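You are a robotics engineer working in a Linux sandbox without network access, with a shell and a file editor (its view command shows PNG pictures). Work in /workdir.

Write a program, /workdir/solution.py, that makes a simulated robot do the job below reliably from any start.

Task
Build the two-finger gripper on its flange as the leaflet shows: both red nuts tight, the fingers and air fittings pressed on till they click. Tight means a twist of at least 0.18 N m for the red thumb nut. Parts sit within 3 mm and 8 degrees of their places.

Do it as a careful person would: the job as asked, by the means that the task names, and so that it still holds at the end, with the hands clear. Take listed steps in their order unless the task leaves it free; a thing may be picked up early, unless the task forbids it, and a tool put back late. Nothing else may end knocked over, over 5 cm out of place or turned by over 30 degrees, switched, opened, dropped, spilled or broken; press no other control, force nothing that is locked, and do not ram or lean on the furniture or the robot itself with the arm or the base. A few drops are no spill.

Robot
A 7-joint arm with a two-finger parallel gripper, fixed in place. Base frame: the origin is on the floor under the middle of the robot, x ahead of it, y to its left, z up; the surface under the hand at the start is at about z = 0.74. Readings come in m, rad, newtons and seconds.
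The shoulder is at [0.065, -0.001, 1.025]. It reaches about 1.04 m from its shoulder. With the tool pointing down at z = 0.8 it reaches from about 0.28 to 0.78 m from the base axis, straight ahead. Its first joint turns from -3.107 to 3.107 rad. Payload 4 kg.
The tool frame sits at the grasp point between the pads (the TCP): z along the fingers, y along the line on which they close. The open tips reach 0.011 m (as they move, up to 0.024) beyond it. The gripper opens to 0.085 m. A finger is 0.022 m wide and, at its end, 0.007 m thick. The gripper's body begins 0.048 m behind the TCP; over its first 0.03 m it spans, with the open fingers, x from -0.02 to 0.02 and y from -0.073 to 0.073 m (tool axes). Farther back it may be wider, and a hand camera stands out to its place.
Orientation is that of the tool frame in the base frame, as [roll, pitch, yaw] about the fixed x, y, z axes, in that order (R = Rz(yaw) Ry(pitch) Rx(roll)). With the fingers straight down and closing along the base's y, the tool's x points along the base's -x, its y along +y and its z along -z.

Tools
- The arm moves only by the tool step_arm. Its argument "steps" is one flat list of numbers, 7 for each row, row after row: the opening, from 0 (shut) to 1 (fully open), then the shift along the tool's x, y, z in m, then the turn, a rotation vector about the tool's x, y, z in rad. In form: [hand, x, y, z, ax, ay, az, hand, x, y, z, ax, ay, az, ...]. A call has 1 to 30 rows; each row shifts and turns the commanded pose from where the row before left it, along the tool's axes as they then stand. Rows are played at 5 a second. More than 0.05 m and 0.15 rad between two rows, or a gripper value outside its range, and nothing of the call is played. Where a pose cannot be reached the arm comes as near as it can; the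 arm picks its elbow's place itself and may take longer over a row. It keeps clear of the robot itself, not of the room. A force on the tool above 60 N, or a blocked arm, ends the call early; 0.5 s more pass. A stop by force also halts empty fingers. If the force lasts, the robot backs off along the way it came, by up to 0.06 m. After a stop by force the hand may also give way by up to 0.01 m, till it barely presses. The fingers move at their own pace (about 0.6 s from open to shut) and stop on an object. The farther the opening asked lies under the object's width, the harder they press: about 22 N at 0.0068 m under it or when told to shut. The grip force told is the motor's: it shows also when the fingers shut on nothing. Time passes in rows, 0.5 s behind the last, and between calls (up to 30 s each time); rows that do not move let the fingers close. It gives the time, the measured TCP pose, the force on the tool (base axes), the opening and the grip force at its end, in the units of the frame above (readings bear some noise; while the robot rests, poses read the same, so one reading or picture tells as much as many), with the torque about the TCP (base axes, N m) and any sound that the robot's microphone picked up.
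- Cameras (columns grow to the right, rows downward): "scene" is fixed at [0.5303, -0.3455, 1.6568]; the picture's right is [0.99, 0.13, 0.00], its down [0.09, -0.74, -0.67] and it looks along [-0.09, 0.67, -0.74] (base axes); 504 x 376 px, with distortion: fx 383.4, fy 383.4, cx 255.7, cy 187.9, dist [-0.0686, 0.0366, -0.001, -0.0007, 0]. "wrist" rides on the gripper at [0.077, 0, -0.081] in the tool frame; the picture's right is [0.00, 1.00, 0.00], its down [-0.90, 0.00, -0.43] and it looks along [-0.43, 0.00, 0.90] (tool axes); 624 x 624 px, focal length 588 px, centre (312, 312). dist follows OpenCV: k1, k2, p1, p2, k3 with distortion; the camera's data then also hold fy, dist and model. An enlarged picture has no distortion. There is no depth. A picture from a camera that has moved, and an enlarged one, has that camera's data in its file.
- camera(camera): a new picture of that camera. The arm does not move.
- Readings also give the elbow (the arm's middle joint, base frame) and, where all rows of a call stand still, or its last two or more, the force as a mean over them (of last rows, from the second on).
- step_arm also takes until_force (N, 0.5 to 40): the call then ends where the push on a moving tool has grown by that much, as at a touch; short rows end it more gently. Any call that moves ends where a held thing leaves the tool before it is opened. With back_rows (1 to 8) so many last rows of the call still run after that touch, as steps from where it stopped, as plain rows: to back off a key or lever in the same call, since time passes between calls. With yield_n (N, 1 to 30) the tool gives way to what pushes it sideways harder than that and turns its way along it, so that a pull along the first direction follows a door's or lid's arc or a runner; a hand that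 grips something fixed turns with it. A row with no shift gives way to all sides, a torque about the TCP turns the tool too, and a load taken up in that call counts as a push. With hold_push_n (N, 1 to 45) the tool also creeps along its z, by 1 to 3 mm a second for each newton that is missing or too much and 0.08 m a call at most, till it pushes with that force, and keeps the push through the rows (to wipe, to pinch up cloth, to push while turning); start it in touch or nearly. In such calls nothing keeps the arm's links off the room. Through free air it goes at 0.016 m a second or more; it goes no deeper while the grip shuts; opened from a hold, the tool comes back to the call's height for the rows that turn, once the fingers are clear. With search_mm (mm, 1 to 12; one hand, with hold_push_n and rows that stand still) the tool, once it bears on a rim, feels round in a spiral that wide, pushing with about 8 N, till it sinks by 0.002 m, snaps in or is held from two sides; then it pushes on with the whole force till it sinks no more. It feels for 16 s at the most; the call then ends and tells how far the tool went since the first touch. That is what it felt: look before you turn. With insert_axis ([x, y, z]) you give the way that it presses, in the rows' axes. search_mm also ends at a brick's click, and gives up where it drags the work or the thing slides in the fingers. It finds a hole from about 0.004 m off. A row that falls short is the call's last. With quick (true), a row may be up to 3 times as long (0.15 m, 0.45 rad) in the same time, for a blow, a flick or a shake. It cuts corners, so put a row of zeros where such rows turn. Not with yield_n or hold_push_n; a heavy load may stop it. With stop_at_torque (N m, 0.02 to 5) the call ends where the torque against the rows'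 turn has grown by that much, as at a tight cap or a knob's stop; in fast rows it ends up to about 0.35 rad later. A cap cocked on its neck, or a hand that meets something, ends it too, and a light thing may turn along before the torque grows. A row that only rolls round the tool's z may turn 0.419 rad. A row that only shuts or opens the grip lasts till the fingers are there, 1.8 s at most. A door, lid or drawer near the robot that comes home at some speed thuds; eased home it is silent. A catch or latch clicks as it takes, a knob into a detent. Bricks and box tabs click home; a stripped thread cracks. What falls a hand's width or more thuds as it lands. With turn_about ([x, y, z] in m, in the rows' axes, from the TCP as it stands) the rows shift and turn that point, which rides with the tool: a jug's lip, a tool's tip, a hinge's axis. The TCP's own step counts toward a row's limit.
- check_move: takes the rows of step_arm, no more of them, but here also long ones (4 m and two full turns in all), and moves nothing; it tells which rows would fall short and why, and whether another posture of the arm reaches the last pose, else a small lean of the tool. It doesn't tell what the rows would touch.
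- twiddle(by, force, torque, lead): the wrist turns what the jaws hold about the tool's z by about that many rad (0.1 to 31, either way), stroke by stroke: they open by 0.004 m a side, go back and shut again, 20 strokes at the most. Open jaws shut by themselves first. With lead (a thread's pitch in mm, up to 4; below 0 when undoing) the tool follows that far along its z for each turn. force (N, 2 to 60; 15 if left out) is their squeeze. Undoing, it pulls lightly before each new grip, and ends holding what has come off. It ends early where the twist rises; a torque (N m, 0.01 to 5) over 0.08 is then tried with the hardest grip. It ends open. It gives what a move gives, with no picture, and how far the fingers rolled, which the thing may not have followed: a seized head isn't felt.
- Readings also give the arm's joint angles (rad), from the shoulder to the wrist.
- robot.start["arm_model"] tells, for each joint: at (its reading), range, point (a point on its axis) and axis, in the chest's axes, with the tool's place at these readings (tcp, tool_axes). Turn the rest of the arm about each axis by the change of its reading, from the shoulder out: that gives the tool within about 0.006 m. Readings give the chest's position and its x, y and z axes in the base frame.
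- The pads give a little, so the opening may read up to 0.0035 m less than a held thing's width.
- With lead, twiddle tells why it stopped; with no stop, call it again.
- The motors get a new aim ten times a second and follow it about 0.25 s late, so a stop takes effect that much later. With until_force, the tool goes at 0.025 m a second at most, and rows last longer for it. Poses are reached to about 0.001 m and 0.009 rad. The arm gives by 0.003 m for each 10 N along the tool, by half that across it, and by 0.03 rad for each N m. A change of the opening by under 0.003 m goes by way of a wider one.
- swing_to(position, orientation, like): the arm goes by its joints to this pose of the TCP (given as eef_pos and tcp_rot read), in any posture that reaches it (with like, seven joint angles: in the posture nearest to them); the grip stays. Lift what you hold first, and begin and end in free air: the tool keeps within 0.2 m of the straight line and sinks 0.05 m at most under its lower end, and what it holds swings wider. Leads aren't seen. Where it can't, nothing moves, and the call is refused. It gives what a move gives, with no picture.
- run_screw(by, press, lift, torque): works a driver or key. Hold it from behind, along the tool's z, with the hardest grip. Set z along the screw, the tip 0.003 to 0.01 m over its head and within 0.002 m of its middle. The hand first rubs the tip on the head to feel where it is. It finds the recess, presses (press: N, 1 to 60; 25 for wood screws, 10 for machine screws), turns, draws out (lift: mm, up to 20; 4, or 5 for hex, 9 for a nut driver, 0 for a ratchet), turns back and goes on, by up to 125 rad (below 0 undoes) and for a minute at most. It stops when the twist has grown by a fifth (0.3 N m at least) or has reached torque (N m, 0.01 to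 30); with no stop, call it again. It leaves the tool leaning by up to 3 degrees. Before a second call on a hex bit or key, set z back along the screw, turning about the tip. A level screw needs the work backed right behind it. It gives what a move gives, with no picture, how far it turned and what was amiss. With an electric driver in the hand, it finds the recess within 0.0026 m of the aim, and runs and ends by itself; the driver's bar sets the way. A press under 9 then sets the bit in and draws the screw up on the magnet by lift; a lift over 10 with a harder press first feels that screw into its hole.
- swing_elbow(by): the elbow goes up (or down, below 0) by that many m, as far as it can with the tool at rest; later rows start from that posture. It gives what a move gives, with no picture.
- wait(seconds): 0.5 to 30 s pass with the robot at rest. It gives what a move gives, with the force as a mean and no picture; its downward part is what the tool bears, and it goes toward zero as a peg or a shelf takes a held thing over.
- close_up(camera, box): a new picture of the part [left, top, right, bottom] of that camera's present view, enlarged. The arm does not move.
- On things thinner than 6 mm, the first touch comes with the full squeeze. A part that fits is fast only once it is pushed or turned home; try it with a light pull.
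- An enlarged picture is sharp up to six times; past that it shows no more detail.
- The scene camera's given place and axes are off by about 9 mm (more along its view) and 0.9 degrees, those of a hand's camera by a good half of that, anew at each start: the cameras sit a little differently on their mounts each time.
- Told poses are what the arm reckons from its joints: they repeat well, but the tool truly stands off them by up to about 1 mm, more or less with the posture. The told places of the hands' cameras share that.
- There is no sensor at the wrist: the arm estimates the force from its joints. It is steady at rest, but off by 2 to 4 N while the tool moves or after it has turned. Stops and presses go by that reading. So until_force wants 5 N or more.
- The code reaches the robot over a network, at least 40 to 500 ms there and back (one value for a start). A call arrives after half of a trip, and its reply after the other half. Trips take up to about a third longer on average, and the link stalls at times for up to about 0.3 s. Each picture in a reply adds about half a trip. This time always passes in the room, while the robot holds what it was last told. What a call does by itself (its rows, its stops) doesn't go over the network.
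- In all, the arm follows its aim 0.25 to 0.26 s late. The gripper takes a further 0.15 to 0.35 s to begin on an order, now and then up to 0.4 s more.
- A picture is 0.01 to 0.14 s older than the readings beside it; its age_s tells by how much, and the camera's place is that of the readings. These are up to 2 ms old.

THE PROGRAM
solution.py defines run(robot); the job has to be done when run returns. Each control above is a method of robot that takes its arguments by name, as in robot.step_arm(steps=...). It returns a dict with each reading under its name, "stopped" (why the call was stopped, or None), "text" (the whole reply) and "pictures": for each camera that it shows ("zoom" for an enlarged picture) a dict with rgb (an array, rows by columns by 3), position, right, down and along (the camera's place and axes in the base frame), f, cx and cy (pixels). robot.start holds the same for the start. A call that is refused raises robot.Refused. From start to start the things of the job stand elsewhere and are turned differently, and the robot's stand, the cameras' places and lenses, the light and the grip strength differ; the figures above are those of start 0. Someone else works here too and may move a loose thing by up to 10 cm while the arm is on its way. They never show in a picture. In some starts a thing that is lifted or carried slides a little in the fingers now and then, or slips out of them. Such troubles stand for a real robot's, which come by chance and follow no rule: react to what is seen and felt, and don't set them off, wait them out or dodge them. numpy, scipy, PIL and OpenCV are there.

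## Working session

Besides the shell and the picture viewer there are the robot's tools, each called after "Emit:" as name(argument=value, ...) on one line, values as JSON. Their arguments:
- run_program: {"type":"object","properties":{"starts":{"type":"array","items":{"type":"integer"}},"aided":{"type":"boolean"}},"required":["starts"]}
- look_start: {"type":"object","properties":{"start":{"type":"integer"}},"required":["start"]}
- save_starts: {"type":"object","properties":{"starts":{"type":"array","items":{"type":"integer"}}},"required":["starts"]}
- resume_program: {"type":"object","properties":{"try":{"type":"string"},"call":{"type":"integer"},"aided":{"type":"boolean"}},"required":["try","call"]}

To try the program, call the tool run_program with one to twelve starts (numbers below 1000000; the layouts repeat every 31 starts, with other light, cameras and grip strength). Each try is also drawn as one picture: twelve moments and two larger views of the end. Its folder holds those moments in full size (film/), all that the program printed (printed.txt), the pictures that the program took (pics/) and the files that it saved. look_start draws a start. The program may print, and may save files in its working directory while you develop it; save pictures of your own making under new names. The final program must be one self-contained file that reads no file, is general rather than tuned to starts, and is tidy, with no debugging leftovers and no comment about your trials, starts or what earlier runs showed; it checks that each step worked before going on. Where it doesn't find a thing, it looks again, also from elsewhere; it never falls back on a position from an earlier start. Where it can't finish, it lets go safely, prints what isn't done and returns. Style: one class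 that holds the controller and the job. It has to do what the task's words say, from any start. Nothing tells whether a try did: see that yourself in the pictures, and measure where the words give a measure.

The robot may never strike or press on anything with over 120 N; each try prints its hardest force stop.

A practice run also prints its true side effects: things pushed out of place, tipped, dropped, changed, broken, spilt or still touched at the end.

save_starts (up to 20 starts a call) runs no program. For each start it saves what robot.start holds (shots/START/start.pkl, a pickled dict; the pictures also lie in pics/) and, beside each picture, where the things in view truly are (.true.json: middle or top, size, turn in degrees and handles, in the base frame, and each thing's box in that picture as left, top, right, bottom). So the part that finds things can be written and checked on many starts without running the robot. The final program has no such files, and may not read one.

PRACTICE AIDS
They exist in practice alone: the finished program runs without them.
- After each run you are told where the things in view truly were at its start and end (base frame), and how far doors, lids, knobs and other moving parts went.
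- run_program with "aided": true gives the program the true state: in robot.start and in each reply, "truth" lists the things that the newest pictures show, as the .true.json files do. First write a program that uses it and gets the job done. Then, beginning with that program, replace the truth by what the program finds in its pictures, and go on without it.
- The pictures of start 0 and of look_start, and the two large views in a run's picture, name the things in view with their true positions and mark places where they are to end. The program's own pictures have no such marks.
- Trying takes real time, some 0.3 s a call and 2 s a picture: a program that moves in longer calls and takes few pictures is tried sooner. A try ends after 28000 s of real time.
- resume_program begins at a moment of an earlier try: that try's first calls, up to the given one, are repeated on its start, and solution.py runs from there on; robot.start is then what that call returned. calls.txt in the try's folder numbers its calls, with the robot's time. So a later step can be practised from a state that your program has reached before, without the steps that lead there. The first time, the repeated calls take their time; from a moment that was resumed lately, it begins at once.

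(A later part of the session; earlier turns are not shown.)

```bash
cd /workdir/dev; cat a_head.py b_solid.py c_models.py
```

```text
"""Builds the two-finger gripper on its flange, in the order of the leaflet.

Every thing is a small solid model whose edges are fitted to pictures of the
wrist camera. Lengths are in mm, angles in rad, poses are 4 x 4 matrices.
"""
from itertools import product, takewhile
from types import SimpleNamespace as Record

import cv2
import numpy as np
from scipy import ndimage
from scipy.spatial import ConvexHull
from scipy.spatial.transform import Rotation

DEG = np.pi / 180
UP = np.array([0.0, 0.0, 1.0])
TABLE = 740.0


# ------------------------------------------------------------------ poses

def pose(x=0.0, y=0.0, z=0.0, yaw=0.0):
    c, s = np.cos(yaw), np.sin(yaw)
    return np.array([[c, -s, 0, x], [s, c, 0, y], [0, 0, 1, z], [0, 0, 0, 1.0]])


def frame(axes, origin=(0, 0, 0)):
    out = np.eye(4)
    out[:3, :3], out[:3, 3] = axes, origin
    return out


def turn(vector):
    return frame(Rotation.from_rotvec(vector).as_matrix())


def turn_between(a, b):
    """The rotation vector that takes pose a to pose b, in the axes both are given in."""
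    return Rotation.from_matrix(b[:3, :3] @ a[:3, :3].T).as_rotvec()


def inverse(a):
    return frame(a[:3, :3].T, -a[:3, :3].T @ a[:3, 3])


def apply(a, points):
    return np.asarray(points, float) @ a[:3, :3].T + a[:3, 3]


def yaw_of(a):
    return np.arctan2(a[1, 0], a[0, 0])


def wrap(angle, period=2 * np.pi):
    return (angle + period / 2) % period - period / 2


def unit(v):
    return v / np.maximum(np.linalg.norm(v, axis=-1, keepdims=True), 1e-9)


def raised(place, by):
    return pose(z=by) @ place


def blend(a, b, share):
    return frame(turn(share * turn_between(a, b))[:3, :3] @ a[:3, :3], a[:3, 3] + share * (b[:3, 3] - a[:3, 3]))


def turned_about(place, point, vector):
    return pose(*point) @ turn(vector) @ pose(*-np.asarray(point)) @ place


def azimuth(point):
    return np.arctan2(point[1], point[0])


# ----------------------------------------------------------- solid models

def disc(diameter, x=0.0, y=0.0, sides=32):
    a = np.arange(sides) * 2 * np.pi / sides
    radius = diameter / 2 * (1 + 3.3 / sides ** 2 if sides > 6 else 1)
    return np.c_[x + radius * np.cos(a), y + radius * np.sin(a)]


def plate(x0, x1, y0, y1, radius=0.0):
    corners = [(x1 - radius, y1 - radius), (x0 + radius, y1 - radius),
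               (x0 + radius, y0 + radius), (x1 - radius, y0 + radius)]
    if not radius:
        return np.array(corners, float)
    arc = np.linspace(0, np.pi / 2, 6)
    return np.vstack([np.c_[x + radius * np.cos(arc + i * np.pi / 2), y + radius * np.sin(arc + i * np.pi / 2)]
                      for i, (x, y) in enumerate(corners)])


def inset(outline, by):
    side = unit(np.roll(outline, -1, 0) - outline)[:, ::-1] * [-1, 1]
    before = np.roll(side, 1, 0)
    return outline + by * (side + before) / (1 + (side * before).sum(1, keepdims=True))


def prism(outline, z0, z1, colour=None, foot=0.0, head=0.0, at=np.eye(4)):
    """Convex pieces over an outline, chamfered by foot and head. Without a colour it is a cavity."""
    levels = [(foot, z0)] * bool(foot) + [(0, z0 + foot), (0, z1 - head)] + [(head, z1)] * bool(head)
    rings = [apply(at, np.c_[inset(outline, by), np.full(len(outline), z)]) for by, z in levels]
    return [(low, high, colour) for low, high in zip(rings, rings[1:])]


def solid(pieces, spacing=0.7):
    """Prepares pieces (later ones override earlier ones) for ray casting, and samples their edges."""
    planes, first, edges = [], [], []
    for low, high, _ in pieces:
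        low_next, high_next = np.roll(low, -1, 0), np.roll(high, -1, 0)
        sides = unit(np.cross(low_next - low, high - low))
        axis = unit(np.cross(low[1] - low[0], low[2] - low[1]))
        first.append(sum(map(len, planes)))
        normals = np.vstack([sides, axis, -axis])
        planes.append(np.c_[normals, (normals * np.vstack([low, high[0], low[0]])).sum(1)])
        edges += [np.stack([low, low_next, sides, sides], 1), np.stack([high, high_next, sides, sides], 1),
                  np.stack([low, high, sides, np.roll(sides, 1, 0)], 1)]
        edges[-3][:, 3], edges[-2][:, 3] = -axis, axis
    edges = np.vstack(edges)
    corners = np.vstack([np.vstack(p[:2]) for p in pieces if p[2]])
    model = Record(planes=np.vstack(planes).astype("f4"), first=np.array(first),
                   colours=np.array([p[2] or "" for p in pieces] + [""]),
                   hull=corners[ConvexHull(corners).vertices], middle=(corners.min(0) + corners.max(0)) / 2)
    model.radius = np.linalg.norm(model.hull - model.middle, axis=1).max()
    length = np.linalg.norm(edges[:, 1] - edges[:, 0], axis=1)
    count = np.ceil(length / spacing).astype(int)
    which = np.repeat(np.arange(len(edges)), count)
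    share = np.concatenate([(np.arange(n) + 0.5) / n for n in count])
    start, end, face_a, face_b = edges[which].transpose(1, 0, 2)
    points, along = start + share[:, None] * (end - start), unit(end - start)
    smooth = (face_a * face_b).sum(1) > 0.9

    # An edge is real unless the material all round it is flat and of one colour.
    a = (np.arange(12) + 0.5) * np.pi / 6
    across = np.cross(along, face_a)
    circle = points[:, None] + 0.08 * (np.cos(a)[:, None] * face_a[:, None] + np.sin(a)[:, None] * across[:, None])
    around = np.vstack([colour_at(model, part) for part in np.array_split(circle, len(circle) // 500 + 1)])
    filled = (around != "").sum(1)
    changes = (around != np.roll(around, 1, 1)).sum(1)
    real = (filled > 0) & (filled < 12) & ((filled != 6) | (changes > 2) | smooth)
    keep = np.random.default_rng(0).permutation(np.flatnonzero(real & ~smooth))
    model.sharp = Record(points=points[keep], along=along[keep])
    keep = np.random.default_rng(0).permutation(np.flatnonzero(real & smooth))
    model.round = Record(points=points[keep], along=along[keep], face_a=face_a[keep], face_b=face_b[keep])
    (x0, y0, _), (x1, y1, _) = corners.min(0), corners.max(0)
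    rays = unit(np.mgrid[x0:x1:6 * spacing, y0:y1:6 * spacing, -2000:-1999].reshape(3, -1).T)
    tops = 2000 * UP + rays * np.minimum(cast(model, pose(), 2000 * UP, rays)[0], 1e4)[:, None]
    model.dots = np.vstack([model.sharp.points[::4], model.round.points[::12], tops[tops[:, 2] > -100]])
    return model


def last_piece(inside):
    """The index of the last true entry along the last axis, or -1."""
    return (inside * np.arange(1, inside.shape[-1] + 1, dtype="i1")).max(-1) - 1


def colour_at(model, points):
    height = points.astype("f4") @ model.planes[:, :3].T - model.planes[:, 3]
    return model.colours[last_piece(np.maximum.reduceat(height, model.first, axis=-1) < 0)]


def cast(model, place, eye, rays):
    """Distance and colour of the first material that unit rays from eye meet."""
    eye, rays = apply(inverse(place), eye), rays @ place[:3, :3]
    distance, colour = np.full(len(rays), np.inf), np.full(len(rays), "", model.colours.dtype)
    near = np.flatnonzero(np.linalg.norm(np.cross(rays, model.middle - eye), axis=1) < model.radius)
    if len(near):
        slope = rays[near].astype("f4") @ model.planes[:, :3].T + np.float32(1e-9)
        reach = (model.planes[:, 3] - model.planes[:, :3] @ eye.astype("f4")) / slope
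        enter = np.maximum.reduceat(np.where(slope < 0, reach, 0), model.first, axis=1)
        leave = np.minimum.reduceat(np.where(slope > 0, reach, 1e6), model.first, axis=1)
        material = model.colours != ""
        trial = np.where(material[:-1], enter, leave) + 0.01
        piece = last_piece((enter[:, None] < trial[..., None]) & (trial[..., None] < leave[:, None]))
        trial[~material[piece]] = np.inf
        rows, best = np.arange(len(near)), trial.argmin(1)
        distance[near] = trial[rows, best]
        colour[near] = np.where(np.isfinite(distance[near]), model.colours[piece[rows, best]], "")
    return distance, colour




# ------------------------------------------------------ the things and the hand

HALF_TURN = pose(yaw=np.pi)
DOWN = frame(np.diag([-1.0, 1.0, -1.0]))
SHOULDER = np.array([60.0, 0.0, 1025.0])


def twice(pieces):
    """The pieces and their copies half a turn round."""
    return pieces + [(apply(HALF_TURN, low), apply(HALF_TURN, high), colour) for low, high, colour in pieces]


def shapes():
    """The pieces of each thing. It stands on z = 0, but the flange has its top face there."""
    flange = prism(plate(-99.65, 99.65, -65.8, 45.6), -16, -1, "grey")
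    flange += twice(prism(disc(6, 68), -1, 18.3, "black") + prism(disc(6, 68), 18.3, 34, "steel", head=1))
    for x, y in (-90, -56), (90, -56), (-90, 36), (90, 36):
        flange += prism(disc(9, x, y), -1, 0.3, "black")
    block = prism(plate(-100, 100, -22, 22), 0, 13.3, "brass")
    for x, bore in zip(range(-80, 81, 40), (12.7, 8.6, 8.6, 10.7, 10.7)):
        block += prism(disc(bore, x), 3, 13.3)
    housing = (prism(plate(-80, 80, -29, 29, 6), 0, 17.6, "steel") + prism(plate(-48, 48, -56, -20, 5), 0, 17.6, "steel")
               + twice(prism(disc(10.45, 42), 5.6, 17.6) + prism(disc(6.65, 68), 0, 17.6)
                       + prism(plate(-34.5, 46.5, 9.85, 23.45), 5.9, 17.6))
               + prism(disc(8.55, 34, -43), 6, 17.6) + prism(disc(8.55, -34, -43), 6, 17.6)
               + prism(disc(12.7, 0, -43), 5.6, 17.6) + prism(disc(29.3), 5.9, 17.6)
               + prism(disc(7), 3, 16.9, "steel", head=1.3))
    tooth = np.array([(9, -1.38), (11.17, -1.56), (13.55, -0.53), (13.55, 0.53), (11.17, 1.56), (9, 1.38)])
    pinion = prism(disc(18.9), 0, 11.24, "brass")
    for k in range(12):
        pinion += prism(tooth, 0, 11.24, "brass", at=pose(yaw=k * 30 * DEG))
    tooth = np.array([(-0.71, -8.2), (0.71, -8.2), (2.5, -4.22), (-2.5, -4.22)])
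    rack = (prism(plate(-30, 30, -4.22, 4.22), 0, 11.2, "steel")
            + prism(plate(11, 29, -4, 4), 11.2, 20.5, "steel", head=0.8)
            + prism(plate(14, 26, -3, 3), 20.5, 29.5, "steel", head=1.2))
    for k in range(8):
        rack += prism(tooth, 0, 11.2, "steel", at=pose(0.29 + (k - 3.5) * 2 * np.pi))
    return {
        "flange": flange,
        "block": block,
        "housing": housing,
        "pinion": pinion + prism(disc(7.9), 0, 11.24),
        "rack": rack,
        "dowel": prism(disc(10), 0, 19.55, "black", foot=1.2, head=1.2),
        "cover": prism(plate(-80, 80, -29, 29, 6), 0, 7.5, "blue") + twice(
            prism(disc(10.67, 42), 0, 7.5) + prism(disc(6.75, 68), 0, 7.5) + prism(plate(6, 46, 14.1, 23.5), 0, 7.5)),
        "nut": prism(disc(14), 0, 5, "red") + prism(disc(25.45), 5, 14.8, "red") + prism(disc(6.7), 0, 14.8),
        "finger": prism(plate(-9.94, 9.94, -8.2, 26.8, 2), 0, 10, "black") + prism(plate(-6.4, 6.4, 15.4, 22.2), 0, 10)
        + prism(plate(-7.92, 7.92, -7.92, 7.92, 0.8), 10, 37.3, "black")
        + prism(plate(-5, 5, -5, 5), 37.3, 49, "black", head=1.2),
        "tip": prism(plate(-10, 10, -10, 10, 2), 0, 17.9, "orange") + prism(plate(-5.4, 5.4, -5.4, 5.4), 0, 12),
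        "fitting": prism(disc(7.9), 0, 7.9, "brass", foot=0.8) + prism(disc(16.06, sides=6), 7.9, 17, "brass")
        + prism(disc(12.5), 17, 25.2, "brass") + prism(disc(13.1), 25.2, 28.9, "blue") + prism(disc(4.4), 25.2, 28.9),
        "sensor": prism(disc(12), 0, 22, "steel", foot=1.5) + prism(disc(13), 22, 34, "green", head=1.5),
    }


def tip_reach(gap):
    """How far the fingertips stand out beyond the TCP at an opening."""
    return np.sqrt(57.5 ** 2 - (gap / 2 - 5.5) ** 2) - 33


def pads(gap):
    tip, upright = tip_reach(gap), turn([np.pi / 2, 0, 0])
    outline = np.vstack([plate(-11, 11, tip - 30, tip, 5)[:12], [(-11, tip - 37.5), (11, tip - 37.5)]])
    return twice(prism(outline, gap / 2, gap / 2 + 1.55, "black", at=upright)
                 + prism(outline, gap / 2 + 1.55, gap / 2 + 6.6, "grey", at=upright))


def links(gap):
    tip = tip_reach(gap)
    return twice(prism(plate(-7, 7, gap / 2 + 6.5, gap / 2 + 14), tip - 38, tip - 6, "black")
                 + prism(plate(-19.5, 19.5, gap / 2 + 1, gap / 2 + 35), tip - 80, tip - 40, "black"))


def hand_boxes(gap):
    """Boxes (low and high corner, in the tool's axes) round the fingers, the palm, the wrist and the camera."""
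    tip, side = tip_reach(gap), gap / 2
    finger = np.array([(-11, side, tip - 38, 11, side + 6.6, tip), (-7, side, tip - 10, 7, side + 10.3, tip - 5.7),
                       (-7, side, tip - 40, 7, side + 14, tip - 10), (-20, side, tip - 80, 20, side + 35, tip - 40)])
    return np.vstack([finger, finger[:, [0, 4, 2, 3, 1, 5]] * [1, -1, 1, 1, -1, 1], (-20, -70, -78, 20, 70, -48),
                      (-46, -65, -350, 46, 65, -78), (40, -32, -140, 105, 32, -62)])


def clearance(hand, boxes, points):
    """The least distance (up to 15) of the points from the boxes of the hand; below zero where they meet."""
    local, least = apply(inverse(hand), points), 15.0
    local = local[((local > boxes[:, :3].min(0) - 15) & (local < boxes[:, 3:].max(0) + 15)).all(1)]
    for box in boxes:
        outside = np.maximum(box[:3] - local, local - box[3:]).max(1)
        least = min(least, outside.min(initial=least))
    return least


def lowest(hand, gap):
    """The heights of the lowest point of the pads and of the rest of the hand."""
    tip, boxes = tip_reach(gap), hand_boxes(gap)[-3:].reshape(-1, 2, 3)
    corners = [(x, y, tip - 5) for x in (-6, 6) for y in (-gap / 2 - 3, gap / 2 + 3)]
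    return apply(hand, corners)[:, 2].min() - 5, hand[2, 3] + (boxes * hand[2, :3]).min(1).sum(1).min()


def attitude(hand):
    """The hand's lean from straight down (a rotation vector) and its roll from 'camera outward'."""
    lean = unit(np.cross(-UP, hand[:3, 2])) * np.arccos(np.clip(-hand[2, 2], -1, 1))
    return lean, wrap(yaw_of(turn(-lean) @ hand @ DOWN) + np.pi - azimuth(hand[:3, 3]) - 20 * DEG) + 20 * DEG


def hand_at(position, lean=(0, 0, 0), roll=0.0):
    return pose(*position) @ turn(lean) @ pose(yaw=roll - np.pi + azimuth(position)) @ DOWN


def leaning_out(position, angle):
    return hand_at(position, angle * np.cross(unit(np.r_[position[:2], 0]), UP))


def strain(hand):
    """Zero where the arm takes the pose with ease; it grows past the limits of its reach and its wrist."""
    wrist = apply(hand, (0, 0, -310))
    stretch, roll = np.linalg.norm(wrist - SHOULDER), attitude(hand)[1] / DEG
    bend = np.arccos(unit(wrist - SHOULDER) @ hand[:3, 2]) - np.arccos(
        np.clip((stretch ** 2 + 314 ** 2 - 421 ** 2) / (2 * stretch * 314), -1, 1))
    return max(0, stretch - 726, 290 - np.hypot(*wrist[:2]), roll - 175, -135 - roll, bend / DEG - 105)


def path_between(start, goal, stride):
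    """Poses on the straight line to the goal, a row apart, rolling the way that the wrist allows."""
    (lean0, roll0), (lean1, roll1) = attitude(start), attitude(goal)
    if np.linalg.norm(turn_between(start, goal)) < 0.5:
        roll1 = roll0 + wrap(roll1 - roll0)
    shift = goal[:3, 3] - start[:3, 3]
    count = max(1, int(np.ceil(np.linalg.norm(shift) / stride - 1e-6)), int(abs(roll1 - roll0) / 0.15))
    while True:
        path = [hand_at(start[:3, 3] + t * shift, lean0 + t * (lean1 - lean0), roll0 + t * (roll1 - roll0))
                for t in np.linspace(0, 1, count + 1)]
        if all(np.linalg.norm(turn_between(a, b)) < 0.14 for a, b in zip(path, path[1:])):
            return path[1:]
        count += 1
```

```bash
cd /workdir/dev; cat d_vision.py z_dev.py ld.py t9.py t10.py build.sh
```

```text
# ---------------------------------------------------------------- pictures

def told_camera(picture):
    axes = Rotation.from_matrix(np.c_[picture["right"], picture["down"], picture["along"]]).as_matrix()
    return frame(axes, np.array(picture["position"]) * 1000)


def view_of(picture, camera):
    return Record(rgb=np.asarray(picture["rgb"], "f4"), f=picture["f"], camera=camera, cache={}, fingers=[],
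                  centre=np.array([picture["cx"], picture["cy"]]) - 0.5)


def project(view, points):
    local = apply(inverse(view.camera), points)
    return view.f * local[..., :2] / np.maximum(local[..., 2:], 1.0) + view.centre


def rays_of(view, pixels):
    flat = (np.asarray(pixels, float) - view.centre) / view.f
    return unit(np.concatenate([flat, np.ones_like(flat[..., :1])], -1) @ view.camera[:3, :3].T)


def on_plane(view, pixels, z):
    rays, eye = rays_of(view, pixels), view.camera[:3, 3]
    return eye + rays * (z - eye[2]) / np.minimum(rays[..., 2:], -0.05)


def within(view, pixels, margin=0):
    return ((pixels >= margin) & (pixels <= np.array(view.rgb.shape[1::-1]) - 1 - margin)).all(-1)


def blurred(view, sigma):
    if sigma not in view.cache:
        view.cache[sigma] = cv2.GaussianBlur(view.rgb, (0, 0), sigma)
    return view.cache[sigma]


def sample(image, pixels):
    pixels = pixels.astype("f4")
    return cv2.remap(image, pixels[..., 0], pixels[..., 1], cv2.INTER_LINEAR, borderMode=cv2.BORDER_REPLICATE)


def seen_edges(model, place, view, others=(), most=500, tolerance=0.25):
    """Edge points and directions of a model (in its own axes) that the view shows."""
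    eye = view.camera[:3, 3]
    sight = model.round.points - apply(inverse(place), eye)
    rim = (sight * model.round.face_a).sum(1) * (sight * model.round.face_b).sum(1) < 0
    points = np.vstack([model.sharp.points, model.round.points[rim]])
    along = np.vstack([model.sharp.along, model.round.along[rim]])
    world = apply(place, points)
    rays = unit(world - eye)
    slanted = np.linalg.norm(np.cross(along @ place[:3, :3].T, rays), axis=1) > 0.25
    keep = np.flatnonzero(within(view, project(view, world), 3) & slanted)
    keep = keep[np.unique(np.linspace(0, len(keep) - 1, min(len(keep), 2 * most)).astype(int))]
    for body, at in [(model, place), *view.fingers, *others]:
        free = cast(body, at, eye, rays[keep])[0] > np.linalg.norm(world[keep] - eye, axis=1) - tolerance
        keep = keep[free]
    return points[keep], along[keep]


def edge_normals(view, world, along):
    pixels = project(view, world)
    return pixels, unit(project(view, world + 0.1 * along) - pixels)[:, ::-1] * [1, -1]


def edge_peaks(view, pixels, normals, step, reach=9):
    """Offsets (px) and strengths (0 to 1) of the sharp steps of colour across each edge point."""
    offsets = np.arange(-reach - 2, reach + 3) * step
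    line = pixels[:, None] + offsets[:, None] * normals[:, None]
    image, tangent = blurred(view, 0.7 * step), normals[:, None, ::-1] * [1, -1]
    profile = sum(sample(image, line + k * step * tangent) for k in (-1.5, 0, 1.5)) / 3
    change = np.linalg.norm(profile[:, 2:] - profile[:, :-2], axis=2)
    left, top, right = change[:, :-2], change[:, 1:-1], change[:, 2:]
    peak = (top > left) & (top >= right) & within(view, line[:, 2:-2], 1)
    bend = np.maximum(2 * top - left - right, 1e-6)
    sharp = np.maximum(np.minimum(top, 3 * bend) - 3.5 / np.sqrt(step), 0)
    strength = peak * sharp / (sharp + 3 + 0.08 * profile[:, 2:-2].mean(2))
    return offsets[2:-2] + np.where(peak, 0.5 * step * (right - left) / bend, 0), strength


def nearest_peak(offsets, strength, predicted, width):
    miss = offsets - predicted[:, None]
    weight = strength * np.exp(-0.5 * (miss / width) ** 2)
    rows, best = np.arange(len(miss)), weight.argmax(1)
    return miss[rows, best], weight[rows, best]


def fit(model, place, views, others=(), slack=2.0, spread=(5, 5, 1, 0.2 * DEG, 0.2 * DEG, 10 * DEG),
        axes=np.eye(3), prior=None, most=500):
    """Fits the model's edges to the views, from a pose that is up to slack mm off.

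    spread holds the deviations (three shifts, three turns, in axes) from the prior pose to expect.
    The result has the pose, the share of the edges that were found (score), their count and the
    uncertainty that is left.
    """
    prior = place if prior is None else prior
    stiffness = 1 / np.square(spread)
    scales = [v.f / np.linalg.norm(apply(place, model.middle) - v.camera[:3, 3]) for v in views]
    stages = int(np.clip(np.ceil(np.log2(slack * max(scales) / 4)), 0, 4))
    result = Record(place=place, score=0.0, count=0, doubt=np.array(spread, float))
    for stage in [*range(stages, -1, -1), 0]:
        data = []
        for view, scale in zip(views, scales):
            step = 2.0 ** max(0, round(stage + np.log2(scale / max(scales))))
            points, along = seen_edges(model, place, view, others, most)
            if len(points):
                pixels, normals = edge_normals(view, apply(place, points), along @ place[:3, :3].T)
                data.append((view, step, points, pixels, normals, *edge_peaks(view, pixels, normals, step)))
        if not data:
            return result
        for width in (1.5, 1.0, 0.8) if result.count and not stage else (4, 3, 2.2, 1.6, 1.2, 1.0):
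            middle = apply(place, model.middle)
            normal = np.diag(stiffness)
            pull = -stiffness * np.r_[(middle - apply(prior, model.middle)) @ axes, turn_between(prior, place) @ axes]
            found = []
            for view, step, points, pixels, normals, offsets, strength in data:
                world = apply(place, points)
                now = project(view, world)
                predicted = ((now - pixels) * normals).sum(1)
                miss, weight = nearest_peak(offsets, strength, predicted, width * step)
                found.append(np.minimum(1, 3 * nearest_peak(offsets, strength, predicted, 1.2 * step)[1]))
                depth = (world - view.camera[:3, 3]) @ view.camera[:3, 2]
                shift = np.c_[view.f * normals, -((now - view.centre) * normals).sum(1)] / depth[:, None]
                shift = shift @ view.camera[:3, :3].T
                rows = np.c_[shift @ axes, np.cross(world - middle, shift) @ axes]
                weight = weight * min(1, 40 / len(points)) / (0.6 * width * step) ** 2
                normal = normal + rows.T @ (weight[:, None] * rows)
                pull = pull + rows.T @ (weight * miss)
            change = np.linalg.solve(normal, pull)
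            place = pose(*axes @ change[:3]) @ turned_about(place, middle, axes @ change[3:])
        found = np.concatenate(found)
        result = Record(place=place, score=found.mean(), count=len(found), doubt=np.sqrt(np.diag(np.linalg.inv(normal))))
    return result


def edge_maps(view, step):
    """For eight directions, how much of a sharp edge there is near each pixel of a view shrunk by step."""
    if ("maps", step) not in view.cache:
        small = cv2.resize(view.rgb, None, fx=1 / step, fy=1 / step, interpolation=cv2.INTER_AREA)
        fine, wide = cv2.GaussianBlur(small, (0, 0), 0.8), cv2.GaussianBlur(small, (0, 0), 2.5)
        detail = fine - 0.8 * wide
        dx, dy = cv2.Sobel(detail, -1, 1, 0) / 4, cv2.Sobel(detail, -1, 0, 1) / 4
        xx, xy, yy = (dx * dx).sum(2), (dx * dy).sum(2), (dy * dy).sum(2)
        angle = np.arctan2(2 * xy, xx - yy) / 2
        sharp = np.sqrt(xx + yy)
        crest = sharp > 0.6 * cv2.dilate(sharp, np.ones((5, 5)))
        sharp = np.maximum(sharp - 3 / np.sqrt(step), 0)
        strength = crest * sharp / (sharp + 2 + 0.04 * fine.mean(2))
        maps = [strength * np.cos(angle - k * np.pi / 8) ** 8 for k in range(8)]
        view.cache["maps", step] = np.array([0.3 * m + 0.7 * cv2.dilate(m, np.ones((3, 3))) for m in maps], "f4")
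    return view.cache["maps", step]


def search(model, places, view, reach, grain=1.0, others=(), level=True, keep=3):
    """Tries each pose shifted by up to reach mm, in steps of about grain mm: the best few poses.

    A level shift keeps the height; otherwise it is across the line of sight.
    """
    eye = view.camera[:3, 3]
    scale = view.f / np.linalg.norm(apply(places[0], model.middle) - eye)
    step = int(np.clip(round(grain * scale), 1, 12))
    span = int(np.ceil(reach * scale / step))
    maps = np.pad(edge_maps(view, step), ((0, 0), (span, span), (span, span)))
    windows = np.lib.stride_tricks.sliding_window_view(maps, (2 * span + 1, 2 * span + 1), (1, 2))
    found = []
    for place in places:
        points, along = seen_edges(model, place, view, others, most=120)
        if len(points) < 12:
            continue
        pixels, normals = edge_normals(view, apply(place, points), along @ place[:3, :3].T)
        u, v = np.minimum((pixels + 0.5) // step, np.array(windows.shape[2:0:-1]) - 1).astype(int).T
        direction = np.round(np.arctan2(normals[:, 1], normals[:, 0]) * 8 / np.pi).astype(int) % 8
        score = windows[direction, v, u].sum(0) / (len(points) + 8)
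        shift = (np.array(np.unravel_index(score.argmax(), score.shape))[::-1] - span) * step
        middle = apply(place, model.middle)
        pixel = project(view, middle) + shift
        moved = on_plane(view, pixel, middle[2]) if level else eye + rays_of(view, pixel) * np.linalg.norm(middle - eye)
        found.append((score.max(), pose(*(moved - middle)) @ place))
    return [place for _, place in sorted(found, key=lambda f: -f[0])[:keep]]




import pickle, time
TRUE = {'parts block':('block',(0,0),0),'gripper housing':('housing',(0,-13.5),0),'brass pinion':('pinion',(0,0),0),'gripper cover':('cover',(0,0),0),'toothed rack':('rack',(0,-2),0),'dowel pin':('dowel',(0,0),0),'finger tip':('tip',(0,0),0),'jaw sensor':('sensor',(0,0),0),'snap-on finger':('finger',(0,9.5),0),'red thumb nut':('nut',(0,0),0),'air fitting':('fitting',(0,0),30)}
def true_part(t):
    n,c,a=TRUE[t['name']]
    return Record(name=n,place=pose(t['centre'][0]*1000,t['centre'][1]*1000,740,t['yaw']*DEG)@pose(-c[0],-c[1],0,a*DEG))
import glob,os
def load(run):
    d=glob.glob(f'/workdir/runs/{run}*')[0];L=pickle.load(open(d+'/log.pkl','rb'))
    for i,(n,kw,rep) in enumerate(L):
        for c,p in rep.get('pictures',{}).items():
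            if 'file' in p and 'rgb' not in p: p['rgb']=cv2.imread(p['file'] if p['file'][0]=='/' else d+'/'+p['file'])[...,::-1].copy();p['file']=os.path.join(d,p['file'])
    return L
class Tap:
    def __init__(s,robot,resume=None):
        s.r=robot;s.Refused=robot.Refused if robot else KeyError;s.n=0
        s.old=load(resume[0])[:resume[1]+1] if resume else []
        s.start=s.old[0][2] if resume else robot.start
        s.log=[('start',{},s.start)]
    def __getattr__(s,name):
        def call(**kw):
            if s.n+1<len(s.old):
                if name=='step_arm' and s.old[s.n+1][0]!=name: return [r for _,_,r in s.old[:s.n+1] if 'eef_pos' in r][-1]
                while name!='step_arm' and s.old[s.n+1][0]=='step_arm' and s.n+2<len(s.old): s.n+=1;s.log.append(s.old[s.n])
            s.n+=1
            if s.n<len(s.old):
                assert s.old[s.n][0]==name,(s.n,name,s.old[s.n][0])
                rep=s.old[s.n][2]
                if isinstance(rep.get('refused'),str): s.log.append(s.old[s.n]);raise s.Refused(rep['refused'])
            else:
                try: rep=getattr(s.r,name)(**kw)
                except s.Refused as e:
                    s.log.append((name,kw,{'refused':str(e)}));raise
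                for c,p in rep.get('pictures',{}).items():
                    p['file']=f'p{s.n:03d}.png';cv2.imwrite(p['file'],np.ascontiguousarray(np.asarray(p['rgb'])[...,::-1]))
            s.log.append((name,kw,{k:({c:{a:b for a,b in p.items() if a!='rgb'} for c,p in v.items()} if k=='pictures' else v) for k,v in rep.items()}))
            return rep
        return call
def draw(view,items,gamma=0.7):
    im=(255*(view.rgb/255)**gamma).astype('u1').copy()
    for i,(m,T) in enumerate(items):
        p,_=seen_edges(m,T,view,[],most=600)
        for u in project(view,apply(T,p)):
            if 0<=u[0]<im.shape[1]-1 and 0<=u[1]<im.shape[0]-1: cv2.circle(im,(int(u[0]*16),int(u[1]*16)),12,(255,0,255),-1,cv2.LINE_AA,4)
    return im

import traceback
def say(*a):
    with open('dev.txt','a') as f: print(*a,file=f)
class Dev(Builder):
    def note(s,label,result,model,views,prior,axes=np.eye(3)):
        d=(apply(result.place,model.middle)-apply(prior,model.middle))@axes
        say(f'#{s.robot.n} {label}: score {result.score:.2f} n {getattr(result,"count",0)} d',np.round(d,2),np.round(turn_between(prior,result.place)@axes/DEG,1))
        if label!='base' or result.score<0.6: cv2.imwrite(f'o{s.robot.n:03d}_{label.replace(" ","_")}.jpg',draw(views[-1],[(model,result.place)])[...,::-1])
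    def read(s,reply):
        super().read(reply)
        if reply.get('heard') or (reply.get('stopped') and 'as was asked' not in reply['stopped']):
            say(f'#{s.robot.n}   t {reply["t"]} heard {reply.get("heard")} stop {reply.get("stopped")} gap {s.width:.1f} at',np.round(s.hand[:3,3]),'F',reply['ft_force'])
    def planned(s,part,plan):
        if not plan: return say(f'#{s.robot.n} PLAN {part.name} none',np.round(part.place[:3,3]))
        h=part.place@inverse(plan.hold.place);e=(s.base@plan.seat if plan.seat is not None else plan.place)@inverse(plan.hold.place)
        say(f'#{s.robot.n} PLAN {part.name} t {s.reply["t"]} at',np.round(part.place[:3,3]),f'up {part.place[2,2]:.2f} cost {plan.hold.cost:.1f}/{plan.cost:.1f} gap {plan.hold.gap} pt {plan.hold.point} lean {np.arccos(min(1,-h[2,2]))/DEG:.0f}/{np.arccos(min(1,-e[2,2]))/DEG:.0f} roll {attitude(h)[1]/DEG:.0f}/{attitude(e)[1]/DEG:.0f}','PARK' if plan.seat is None else '')
    def inserted(s,step,target,aside,height):
        say(f'#{s.robot.n} INSERT {step.name} aside {aside} height {height:.2f} clicked {s.clicked} shift',np.round(target[:2,3]-step.seat[:2,3],2),'off',np.round((inverse(s.base@target)@s.hand@s.held.place)[:2,3],2),'F',s.reply['ft_force'])
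        if not isinstance(aside,str) and height>PARTS[step.name].drop+2 and not (step.name=='nut' and height<7.7): print(f'miss {step.name} {height:.1f}',end='; ')
    def survey(s,round_=0):
        super().survey(round_)
        say(f'#{s.robot.n} SURVEY',round_,[(p.name,np.round(p.place[:2,3]).tolist(),round(p.place[2,2],1),round(p.score,2)) for p in s.loose])
    def calibrate(s,view):
        ok=super().calibrate(view);say('CAL',ok,np.round(s.camera[:3,3],2));return ok
    def pick(s,part,hold):
        super().pick(part,hold);say(f'#{s.robot.n} picked gap {s.width:.1f} force {s.reply["finger_force"]}')
    def recover(s):
        say(f'#{s.robot.n} RECOVER');super().recover()
    def do(s,step):
        st={k:v for k,v in vars(s).items() if k not in ('robot','models','rests','table')}
        pickle.dump((s.robot.n,st),open(f'state{len(s.built):02d}.pkl','wb'))
        if not os.path.exists('table.pkl'): pickle.dump(s.table,open('table.pkl','wb'))
        super().do(step)
RESUME=None
def run(robot):
    np.set_printoptions(suppress=True,linewidth=200,legacy='1.25')
    robot=Tap(robot)
    if RESUME: robot.start=pickle.load(open('/workdir/shots/0/start.pkl','rb'))
    b=Dev(robot)
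    try:
        if RESUME:
            d=glob.glob(f'/workdir/runs/{RESUME[0]}*')[0]
            n,st=pickle.load(open(f'{d}/state{RESUME[1]:02d}.pkl','rb'));vars(b).update(st);b.table=pickle.load(open(f'{d}/table.pkl','rb'));robot.n=n
            for step in LEAFLET[RESUME[1]:RESUME[2]]: b.do(step)
        else: b.run()
    except Exception: traceback.print_exc()
    finally:
        pickle.dump(robot.log,open('log.pkl','wb'));print('END t',b.reply['t'],'calls',robot.n,'built',len(b.built))
import numpy as np,json,glob,pickle,os,sys
for f in ('a_head','b_solid','c_models','d_vision','d2_find','e_job','z_dev'): exec(open(f'/workdir/dev/{f}.py').read())
np.set_printoptions(suppress=True,linewidth=200,precision=2)
def sheet(ims,cols=3,out='/tmp/m.png',size=None):
    if size: ims=[cv2.resize(i,(size,size),interpolation=cv2.INTER_AREA) for i in ims]
    ims=list(ims)+[np.zeros_like(ims[0])]*(-len(ims)%cols)
    cv2.imwrite(out,np.vstack([np.hstack(ims[i:i+cols]) for i in range(0,len(ims),cols)])[...,::-1])
def load_old(run):
    d=glob.glob(f'/workdir/runs/{run}*')[0];L=pickle.load(open(d+'/log.pkl','rb'))
    fs=sorted(glob.glob(f'{d}/pics/*.png'),key=lambda f:int(os.path.basename(f).split('_')[0]))
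    ps=[p for n,kw,rep in L[1:] for c,p in rep.get('pictures',{}).items()]
    for p,f in zip(ps[::-1],fs[::-1]): p['rgb']=cv2.imread(f)[...,::-1].copy()
    return L
def hand_of(l): return frame(Rotation.from_euler('xyz',l['tcp_rot']).as_matrix(),np.array(l['eef_pos'])*1000)
def last_reading(L,i):
    while 'eef_pos' not in L[i][2]: i-=1
    return L[i][2]
def aims(L):
    a=hand_of(L[0][2]);out=[a]
    for n,kw,rep in L[1:]:
        if n=='step_arm':
            for r in np.reshape(kw['steps'],(-1,7)): a=a@pose(*r[1:4]*1000)@turn(r[4:])
            if rep['stopped']: a=hand_of(rep)
        out.append(a)
    return out
class Replay:
    class Refused(Exception): pass
    def __init__(s,L,n=0): s.L=L;s.n=n;s.start=L[0][2]
    def __getattr__(s,name):
        def call(**kw):
            s.n+=1
            assert s.L[s.n][0]==name,(s.n,s.L[s.n][0],name)
            return s.L[s.n][2]
        return call
def survey_of(run):
    L=load(run);dev=L[0][2]['dev'];V=[]
    for i,(n,kw,rep) in enumerate(L):
        if n=='camera': V.append(view_of(rep['pictures']['wrist'],hand_of(last_reading(L,i))@dev['camera']))
    s=int(run.split('start')[1])%31
    T=[true_part(t) for t in json.load(open(f'/workdir/shots/{s}/pics/000_scene.true.json'))['things']]
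    return V,dev,T
exec(open('/workdir/dev/ld.py').read())
import time
M={n:solid(p) for n,p in shapes().items()}
K={'block':(['brass'],180,1),'housing':(['steel'],360,1),'cover':(['blue'],180,1),'nut':(['red'],15,2),'tip':(['orange'],90,2),'pinion':(['brass'],30,1),'sensor':(['green'],15,1),'fitting':(['blue','brass'],60,2),'finger':(['black'],360,2),'dowel':(['black'],15,2),'rack':(['steel'],360,2)}
R={n:resting_poses(M[n],K[n][1]) for n in K}
if len(sys.argv)<3: print({n:[np.round(-r[2,:3],1).tolist() for r in R[n]] for n in R})
IMS=[]
for run in sys.argv[1:]:
    V,dev,T=survey_of(run);t=time.time()
    F=solid(pads(85)+links(85),30)
    for v in V: v.fingers=[(F,v.camera@inverse(dev['camera']))]
    r=recognise(M['flange'],[dev['rough']@pose(yaw=a*DEG) for a in range(-6,7,2)],V,30);base=r.place
    print(run,'flange',round(r.score,2),base[:3,3],yaw_of(base)/DEG,end=' ')
    table=chart(V,base);known=[(M['flange'],base)];print('t',round(time.time()-t,1))
    for n,(col,period,count) in K.items():
        t=time.time();m=M[n]
        C=[recognise(m,[pose(*p[:2],TABLE,a*DEG)@R[n][0] for a in range(0,period,6 if m.radius>50 else 10 if period>15 else 15)],V,10+m.radius/3,known) for p in likely_spots(table,col,m.radius,known)[:count+5]];out='';took=[]
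        for i in np.argsort([-c.score for c in C]):
            c=C[i];mid=apply(c.place,M[n].middle)
            if any(np.linalg.norm(mid-a)<M[n].radius for a in took): continue
            tr=[p for p in T if p.name==n];e=min([(np.linalg.norm((apply(p.place,M[n].middle)-mid)[:2]),wrap(yaw_of(c.place)-yaw_of(p.place),period*DEG)/DEG) for p in tr],default=(0,0))
            if len(took)<count: known.append((M[n],c.place));out+=f' [{i}] {c.score:.2f} e{e[0]:.1f}/{e[1]:.0f}'+('!!!' if e[0]>4 or abs(e[1])>8 else '')
            elif len(took)==count: out+=f' | false [{i}] {c.score:.2f}'
            took.append(mid)
        print(f'   {n:8}{out}  t{time.time()-t:.1f}')
    S=table.shares;im=np.stack([S['busy']*0.5+0.5*S['red']+.5*S['brass']+.5*S['orange'],S['busy']*0.3+0.6*S['steel']+.3*S['brass'],0.3*S['busy']+0.7*S['blue']+0.4*S['black']],-1)
    im[table.seen==0]=0.15
    P=furniture(table,known);q=apply(inverse(base),P);ij=((q[:,:2]-CHART_CORNER)/CELL).astype(int);ok=(ij>=0).all(1)&(ij<im.shape[:2]).all(1)
    im[ij[ok,0],ij[ok,1]]=(0,1,0)
    IMS.append((np.clip(im,0,1)*255).astype('u1').transpose(1,0,2)[::-1])
sheet(IMS,3 if len(IMS)>4 else 2,out=f'/tmp/m{sys.argv[1][-1]}.png')
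exec(open('/workdir/dev/ld.py').read())
import time
L=load('015_start0');t=time.time()
class R:
    start=L[0][2];n=0
b=Dev(R);print('init',time.time()-t);say=print
V,dev,T=survey_of('015_start0')
print({n:[np.round(-r[2,:3],1).tolist() for r in R_] for n,R_ in b.rests.items()})
FL={0:(506.4,365,-45),2:(401,330,-45),3:(508,366,-45),4:(617,50,-90),5:(471.7,330,-45),6:(365.5,365,-45)}
for s in map(int,sys.argv[1:]):
    J=json.load(open(f'/workdir/shots/{s}/pics/000_scene.true.json'))['things']
    x,y,a=FL.get(s,FL[0]);b.base=pose(x,y,756,a*DEG);b.built=[]
    b.loose=[true_part(t) for t in J if t['name'] in TRUE]
    F=solid(pads(85)+links(85),30)
    b.table=chart([],b.base);b.table.free=np.zeros(b.table.seen.shape,bool);b.table.free[90:480,60:260]=True
    print('layout',s)
    for step in LEAFLET:
        t=time.time();parts=[p for p in b.loose if p.name==step.name]
        if parts:
            plans=[(b.plan(p,step),p) for p in parts]
            plan,part=min(plans,key=lambda p: p[0].cost + 50 * (p[0].seat is None) if p[0] else np.inf)
            if s in (0,) or not plan or plan.cost>8 or plan.hold.cost>3: b.planned(part,plan);print('      ',round(time.time()-t,1)) if time.time()-t>1.5 else 0
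            b.loose=[p for p in b.loose if p is not part]
        b.built.append(Record(name=step.name,seat=step.seat,place=step.seat))
#!/bin/bash
# build.sh [dev tails...]
cd /workdir/dev; cat a_head.py b_solid.py c_models.py d_vision.py d2_find.py e_job.py "$@" > ../solution.py; python -m py_compile ../solution.py
```

```bash
cd /workdir; ls runs | tail -12; grep -n "SURVEY\|RECOVER\|PLAN finger" runs/022_start15/dev.txt | cut -c1-420; cat runs/022_start15/printed.txt
```

```text
017_start1
018_start0
018_start1
018_start2
018_start3
019_start3
020_start3
021_start3
022_start0
022_start15
022_start4
022_start6
2:#42 SURVEY 0 [('block', [255.0, 447.0], 1.0, 0.95), ('housing', [403.0, 579.0], 1.0, 0.97), ('cover', [846.0, 263.0], 1.0, 0.99), ('nut', [721.0, 53.0], 1.0, 0.98), ('nut', [594.0, 236.0], 1.0, 0.95), ('tip', [409.0, 255.0], 1.0, 1.0), ('tip', [712.0, 342.0], 1.0, 1.0), ('pinion', [511.0, 165.0], 1.0, 0.95), ('sensor', [185.0, 439.0], 1.0, 0.88), ('fitting', [287.0, 495.0], 1.0, 0.82), ('fitting', [278.0, 347.0], 1
60:#221 SURVEY 0 [('block', [255.0, 447.0], 1.0, 0.93), ('cover', [825.0, 243.0], 1.0, 0.99), ('nut', [721.0, 53.0], 1.0, 0.97), ('nut', [594.0, 236.0], 1.0, 0.94), ('tip', [409.0, 255.0], 1.0, 1.0), ('tip', [713.0, 342.0], 1.0, 1.0), ('sensor', [185.0, 439.0], 1.0, 0.87), ('fitting', [278.0, 347.0], 1.0, 0.84), ('fitting', [287.0, 494.0], 1.0, 0.8), ('finger', [666.0, 359.0], 1.0, 0.91)]
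89:#290 PLAN finger t 863.1 at [666. 359. 740.] up 1.00 cost 0.4/0.8 gap 25.9 pt [0, 0, 27] lean 0/0 roll 94/-79 
101:#315 RECOVER
102:#347 SURVEY 1 [('block', [255.0, 447.0], 1.0, 0.96), ('tip', [410.0, 255.0], 1.0, 1.0), ('tip', [712.0, 341.0], 1.0, 1.0), ('sensor', [185.0, 439.0], 1.0, 0.89), ('fitting', [278.0, 347.0], 1.0, 0.85), ('fitting', [287.0, 495.0], 1.0, 0.81)]
105:#351 RECOVER
106:#383 SURVEY 2 [('block', [255.0, 447.0], 1.0, 0.96), ('tip', [409.0, 255.0], 1.0, 1.0), ('tip', [713.0, 342.0], 1.0, 0.99), ('sensor', [185.0, 439.0], 1.0, 0.86), ('fitting', [278.0, 347.0], 1.0, 0.82), ('fitting', [288.0, 495.0], 1.0, 0.81)]
109:#387 RECOVER
110:#419 SURVEY 3 [('block', [255.0, 447.0], 1.0, 0.95), ('tip', [713.0, 342.0], 1.0, 1.0), ('tip', [409.0, 255.0], 1.0, 0.99), ('sensor', [185.0, 439.0], 1.0, 0.88), ('fitting', [287.0, 495.0], 1.0, 0.85), ('fitting', [278.0, 347.0], 1.0, 0.82)]
113:#423 RECOVER
114:#457 SURVEY 4 [('block', [255.0, 447.0], 1.0, 0.93), ('tip', [409.0, 256.0], 1.0, 1.0), ('tip', [713.0, 342.0], 1.0, 1.0), ('sensor', [185.0, 439.0], 1.0, 0.89), ('fitting', [287.0, 494.0], 1.0, 0.82), ('fitting', [278.0, 347.0], 1.0, 0.81), ('finger', [414.0, 184.0], 1.0, 0.82)]
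117:#461 PLAN finger t 1137.7 at [414. 184. 740.] up 1.00 cost 0.1/0.5 gap 25.9 pt [0, 0, 27] lean 0/0 roll 25/-83 
171:#585 RECOVER
finger: it was not found
finger: it was not found
finger: it was not found
finger: it was not found
END t 1349.2 calls 588 built 16
```

```bash
cd /workdir; cut -c1-330 runs/022_start6/dev.txt | sed -n 20,90p; cat runs/022_start6/printed.txt; nproc; free -g
```

```text
#86 PLAN rack t 135.7 at [179. 645. 740.] up 1.00 cost 0.2/8.1 gap 18 pt [20, 0, 18] lean 0/0 roll -38/-87 
#90 loose rack: score 0.87 n 948 d [ 0.04  0.38 -0.  ] [-0.  -0.   0.2]
#94 picked gap 8.0 force 29.3
#95   t 149.6 heard None stop stopped in row 5: the held thing left the tool; the commanded pose is now the measured one gap 0.0 at [195. 658. 852.] F [0.5, 1.3, 0.0]
#95 RECOVER
#127 SURVEY 1 [('block', [114.0, 447.0], 1.0, 0.96), ('cover', [602.0, 178.0], 1.0, 0.97), ('nut', [563.0, 701.0], 1.0, 1.0), ('nut', [216.0, 297.0], 1.0, 0.94), ('tip', [472.0, 352.0], 1.0, 0.99), ('tip', [533.0, 298.0], 1.0, 0.99), ('sensor', [429.0, 223.0], 1.0, 0.88), ('fitting', [6.0, 473.0], 1.0, 0.77), ('fitting', [224.0,
#127 PLAN rack t 190.0 at [185. 676. 740.] up 1.00 cost 0.1/8.0 gap 18 pt [20, 0, 18] lean 0/0 roll -15/-87 
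#132 loose rack: score 0.39 n 1094 d [5.19 5.05 0.  ] [-0. -0.  2.]
#132 PLAN rack t 203.2 at [190. 681. 740.] up 1.00 cost 0.1/8.0 gap 18 pt [20, 0, 18] lean 0/0 roll -13/-87 
#135 loose rack: score 0.43 n 1124 d [-5.21  1.2  -0.  ] [  0.   -0.  -13.3]
#135 PLAN rack t 205.2 at [185. 683. 740.] up 1.00 cost 0.1/8.0 gap 18 pt [20, 0, 18] lean 0/0 roll -26/-87 
#139 loose rack: score 0.36 n 984 d [-0.48  0.89  0.  ] [ 0.  0. -4.]
#142 RECOVER
#174 SURVEY 2 [('block', [115.0, 447.0], 1.0, 0.95), ('cover', [602.0, 178.0], 1.0, 0.99), ('nut', [491.0, 257.0], 1.0, 0.97), ('nut', [217.0, 297.0], 1.0, 0.95), ('tip', [533.0, 298.0], 1.0, 1.0), ('tip', [473.0, 352.0], 1.0, 0.99), ('sensor', [430.0, 224.0], 1.0, 0.85), ('fitting', [6.0, 473.0], 1.0, 0.8), ('fitting', [224.0, 
#174 PLAN rack t 255.1 at [183. 675. 740.] up 1.00 cost 0.1/8.1 gap 18 pt [20, 0, 18] lean 0/0 roll -21/-87 
#179 loose rack: score 0.38 n 1154 d [1.49 8.51 0.  ] [-0. -0. -7.]
#179 PLAN rack t 271.0 at [185. 684. 740.] up 1.00 cost 0.1/8.1 gap 18 pt [20, 0, 18] lean 0/0 roll -28/-87 
#182 loose rack: score 0.46 n 946 d [  0.91 -12.77   0.  ] [-0.  -0.   1.8]
#182 PLAN rack t 273.0 at [186. 671. 740.] up 1.00 cost 0.1/8.1 gap 18 pt [20, 0, 18] lean 0/0 roll -26/-87 
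#184 lost rack: score 0.49 n 166 d [-1.43 13.05 -0.2 ] [ 0.   0.  -5.2]
#184 RECOVER
#216 SURVEY 3 [('block', [114.0, 447.0], 1.0, 0.95), ('cover', [602.0, 178.0], 1.0, 0.96), ('nut', [491.0, 257.0], 1.0, 0.94), ('nut', [216.0, 297.0], 1.0, 0.93), ('tip', [533.0, 297.0], 1.0, 1.0), ('tip', [472.0, 352.0], 1.0, 1.0), ('sensor', [429.0, 224.0], 1.0, 0.88), ('fitting', [224.0, 416.0], 1.0, 0.8), ('fitting', [6.0, 4
#216 PLAN rack t 314.7 at [191. 670. 740.] up 1.00 cost 0.1/8.1 gap 18 pt [20, 0, 18] lean 0/0 roll -25/93 
#221 loose rack: score 0.42 n 1110 d [7.85 9.95 0.  ] [ 0. -0.  0.]
#221 PLAN rack t 331.7 at [199. 680. 740.] up 1.00 cost 0.1/8.1 gap 18 pt [20, 0, 18] lean 0/0 roll -24/93 
#224 loose rack: score 0.40 n 984 d [ 0.83  0.62 -0.  ] [ 0.   0.  -1.1]
#227 RECOVER
#259 SURVEY 4 [('block', [114.0, 447.0], 1.0, 0.95), ('cover', [602.0, 178.0], 1.0, 0.97), ('nut', [217.0, 297.0], 1.0, 0.95), ('nut', [491.0, 258.0], 1.0, 0.92), ('tip', [472.0, 352.0], 1.0, 0.99), ('tip', [533.0, 298.0], 1.0, 0.98), ('sensor', [430.0, 224.0], 1.0, 0.86), ('fitting', [6.0, 473.0], 1.0, 0.75), ('fitting', [224.0
#259 PLAN rack t 379.9 at [183. 676. 740.] up 1.00 cost 0.1/8.0 gap 18 pt [20, 0, 18] lean 0/0 roll -18/-87 
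#264 loose rack: score 0.39 n 1144 d [1.56 6.95 0.  ] [-0.  -0.  -8.7]
#264 PLAN rack t 396.0 at [185. 684. 740.] up 1.00 cost 0.1/8.0 gap 18 pt [20, 0, 18] lean 0/0 roll -26/-87 
#268 loose rack: score 0.35 n 950 d [-0.56  0.54 -0.  ] [ 0.   0.  -4.1]
#271 RECOVER
#303 SURVEY 5 [('block', [114.0, 446.0], 1.0, 0.96), ('cover', [602.0, 178.0], 1.0, 0.96), ('nut', [491.0, 258.0], 1.0, 0.94), ('nut', [217.0, 297.0], 1.0, 0.92), ('tip', [473.0, 352.0], 1.0, 0.99), ('tip', [533.0, 298.0], 1.0, 0.99), ('sensor', [430.0, 224.0], 1.0, 0.86), ('fitting', [6.0, 473.0], 1.0, 0.78), ('fitting', [224.0
#303 PLAN rack t 446.5 at [192. 670. 740.] up 1.00 cost 0.1/8.1 gap 18 pt [20, 0, 18] lean 0/0 roll -26/93 
#308 loose rack: score 0.46 n 1290 d [6.46 9.6  0.  ] [ 0.   0.  -0.1]
#308 PLAN rack t 463.1 at [199. 680. 740.] up 1.00 cost 0.1/8.1 gap 18 pt [20, 0, 18] lean 0/0 roll -25/93 
#310 lost rack: score 0.41 n 157 d [-8.28  7.63 -0.23] [0.1 0.1 0.5]
#310 RECOVER
rack: stopped in row 5: the held thing left the tool; the commanded pose is now the measured one
rack: the fingers did not close on it
rack: it is not where it was seen
rack: the fingers did not close on it
rack: the fingers did not close on it
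rack: it is not where it was seen
Stopped: the rack could not be fitted. Not fitted: rack, rack, dowel, dowel, cover, nut, nut, finger, finger, tip, tip, fitting, fitting, sensor.
END t 469.8 calls 313 built 2
2
               total        used        free      shared  buff/cache   available
Mem:               3           0           3           0           0           3
Swap:              0           0           0
```

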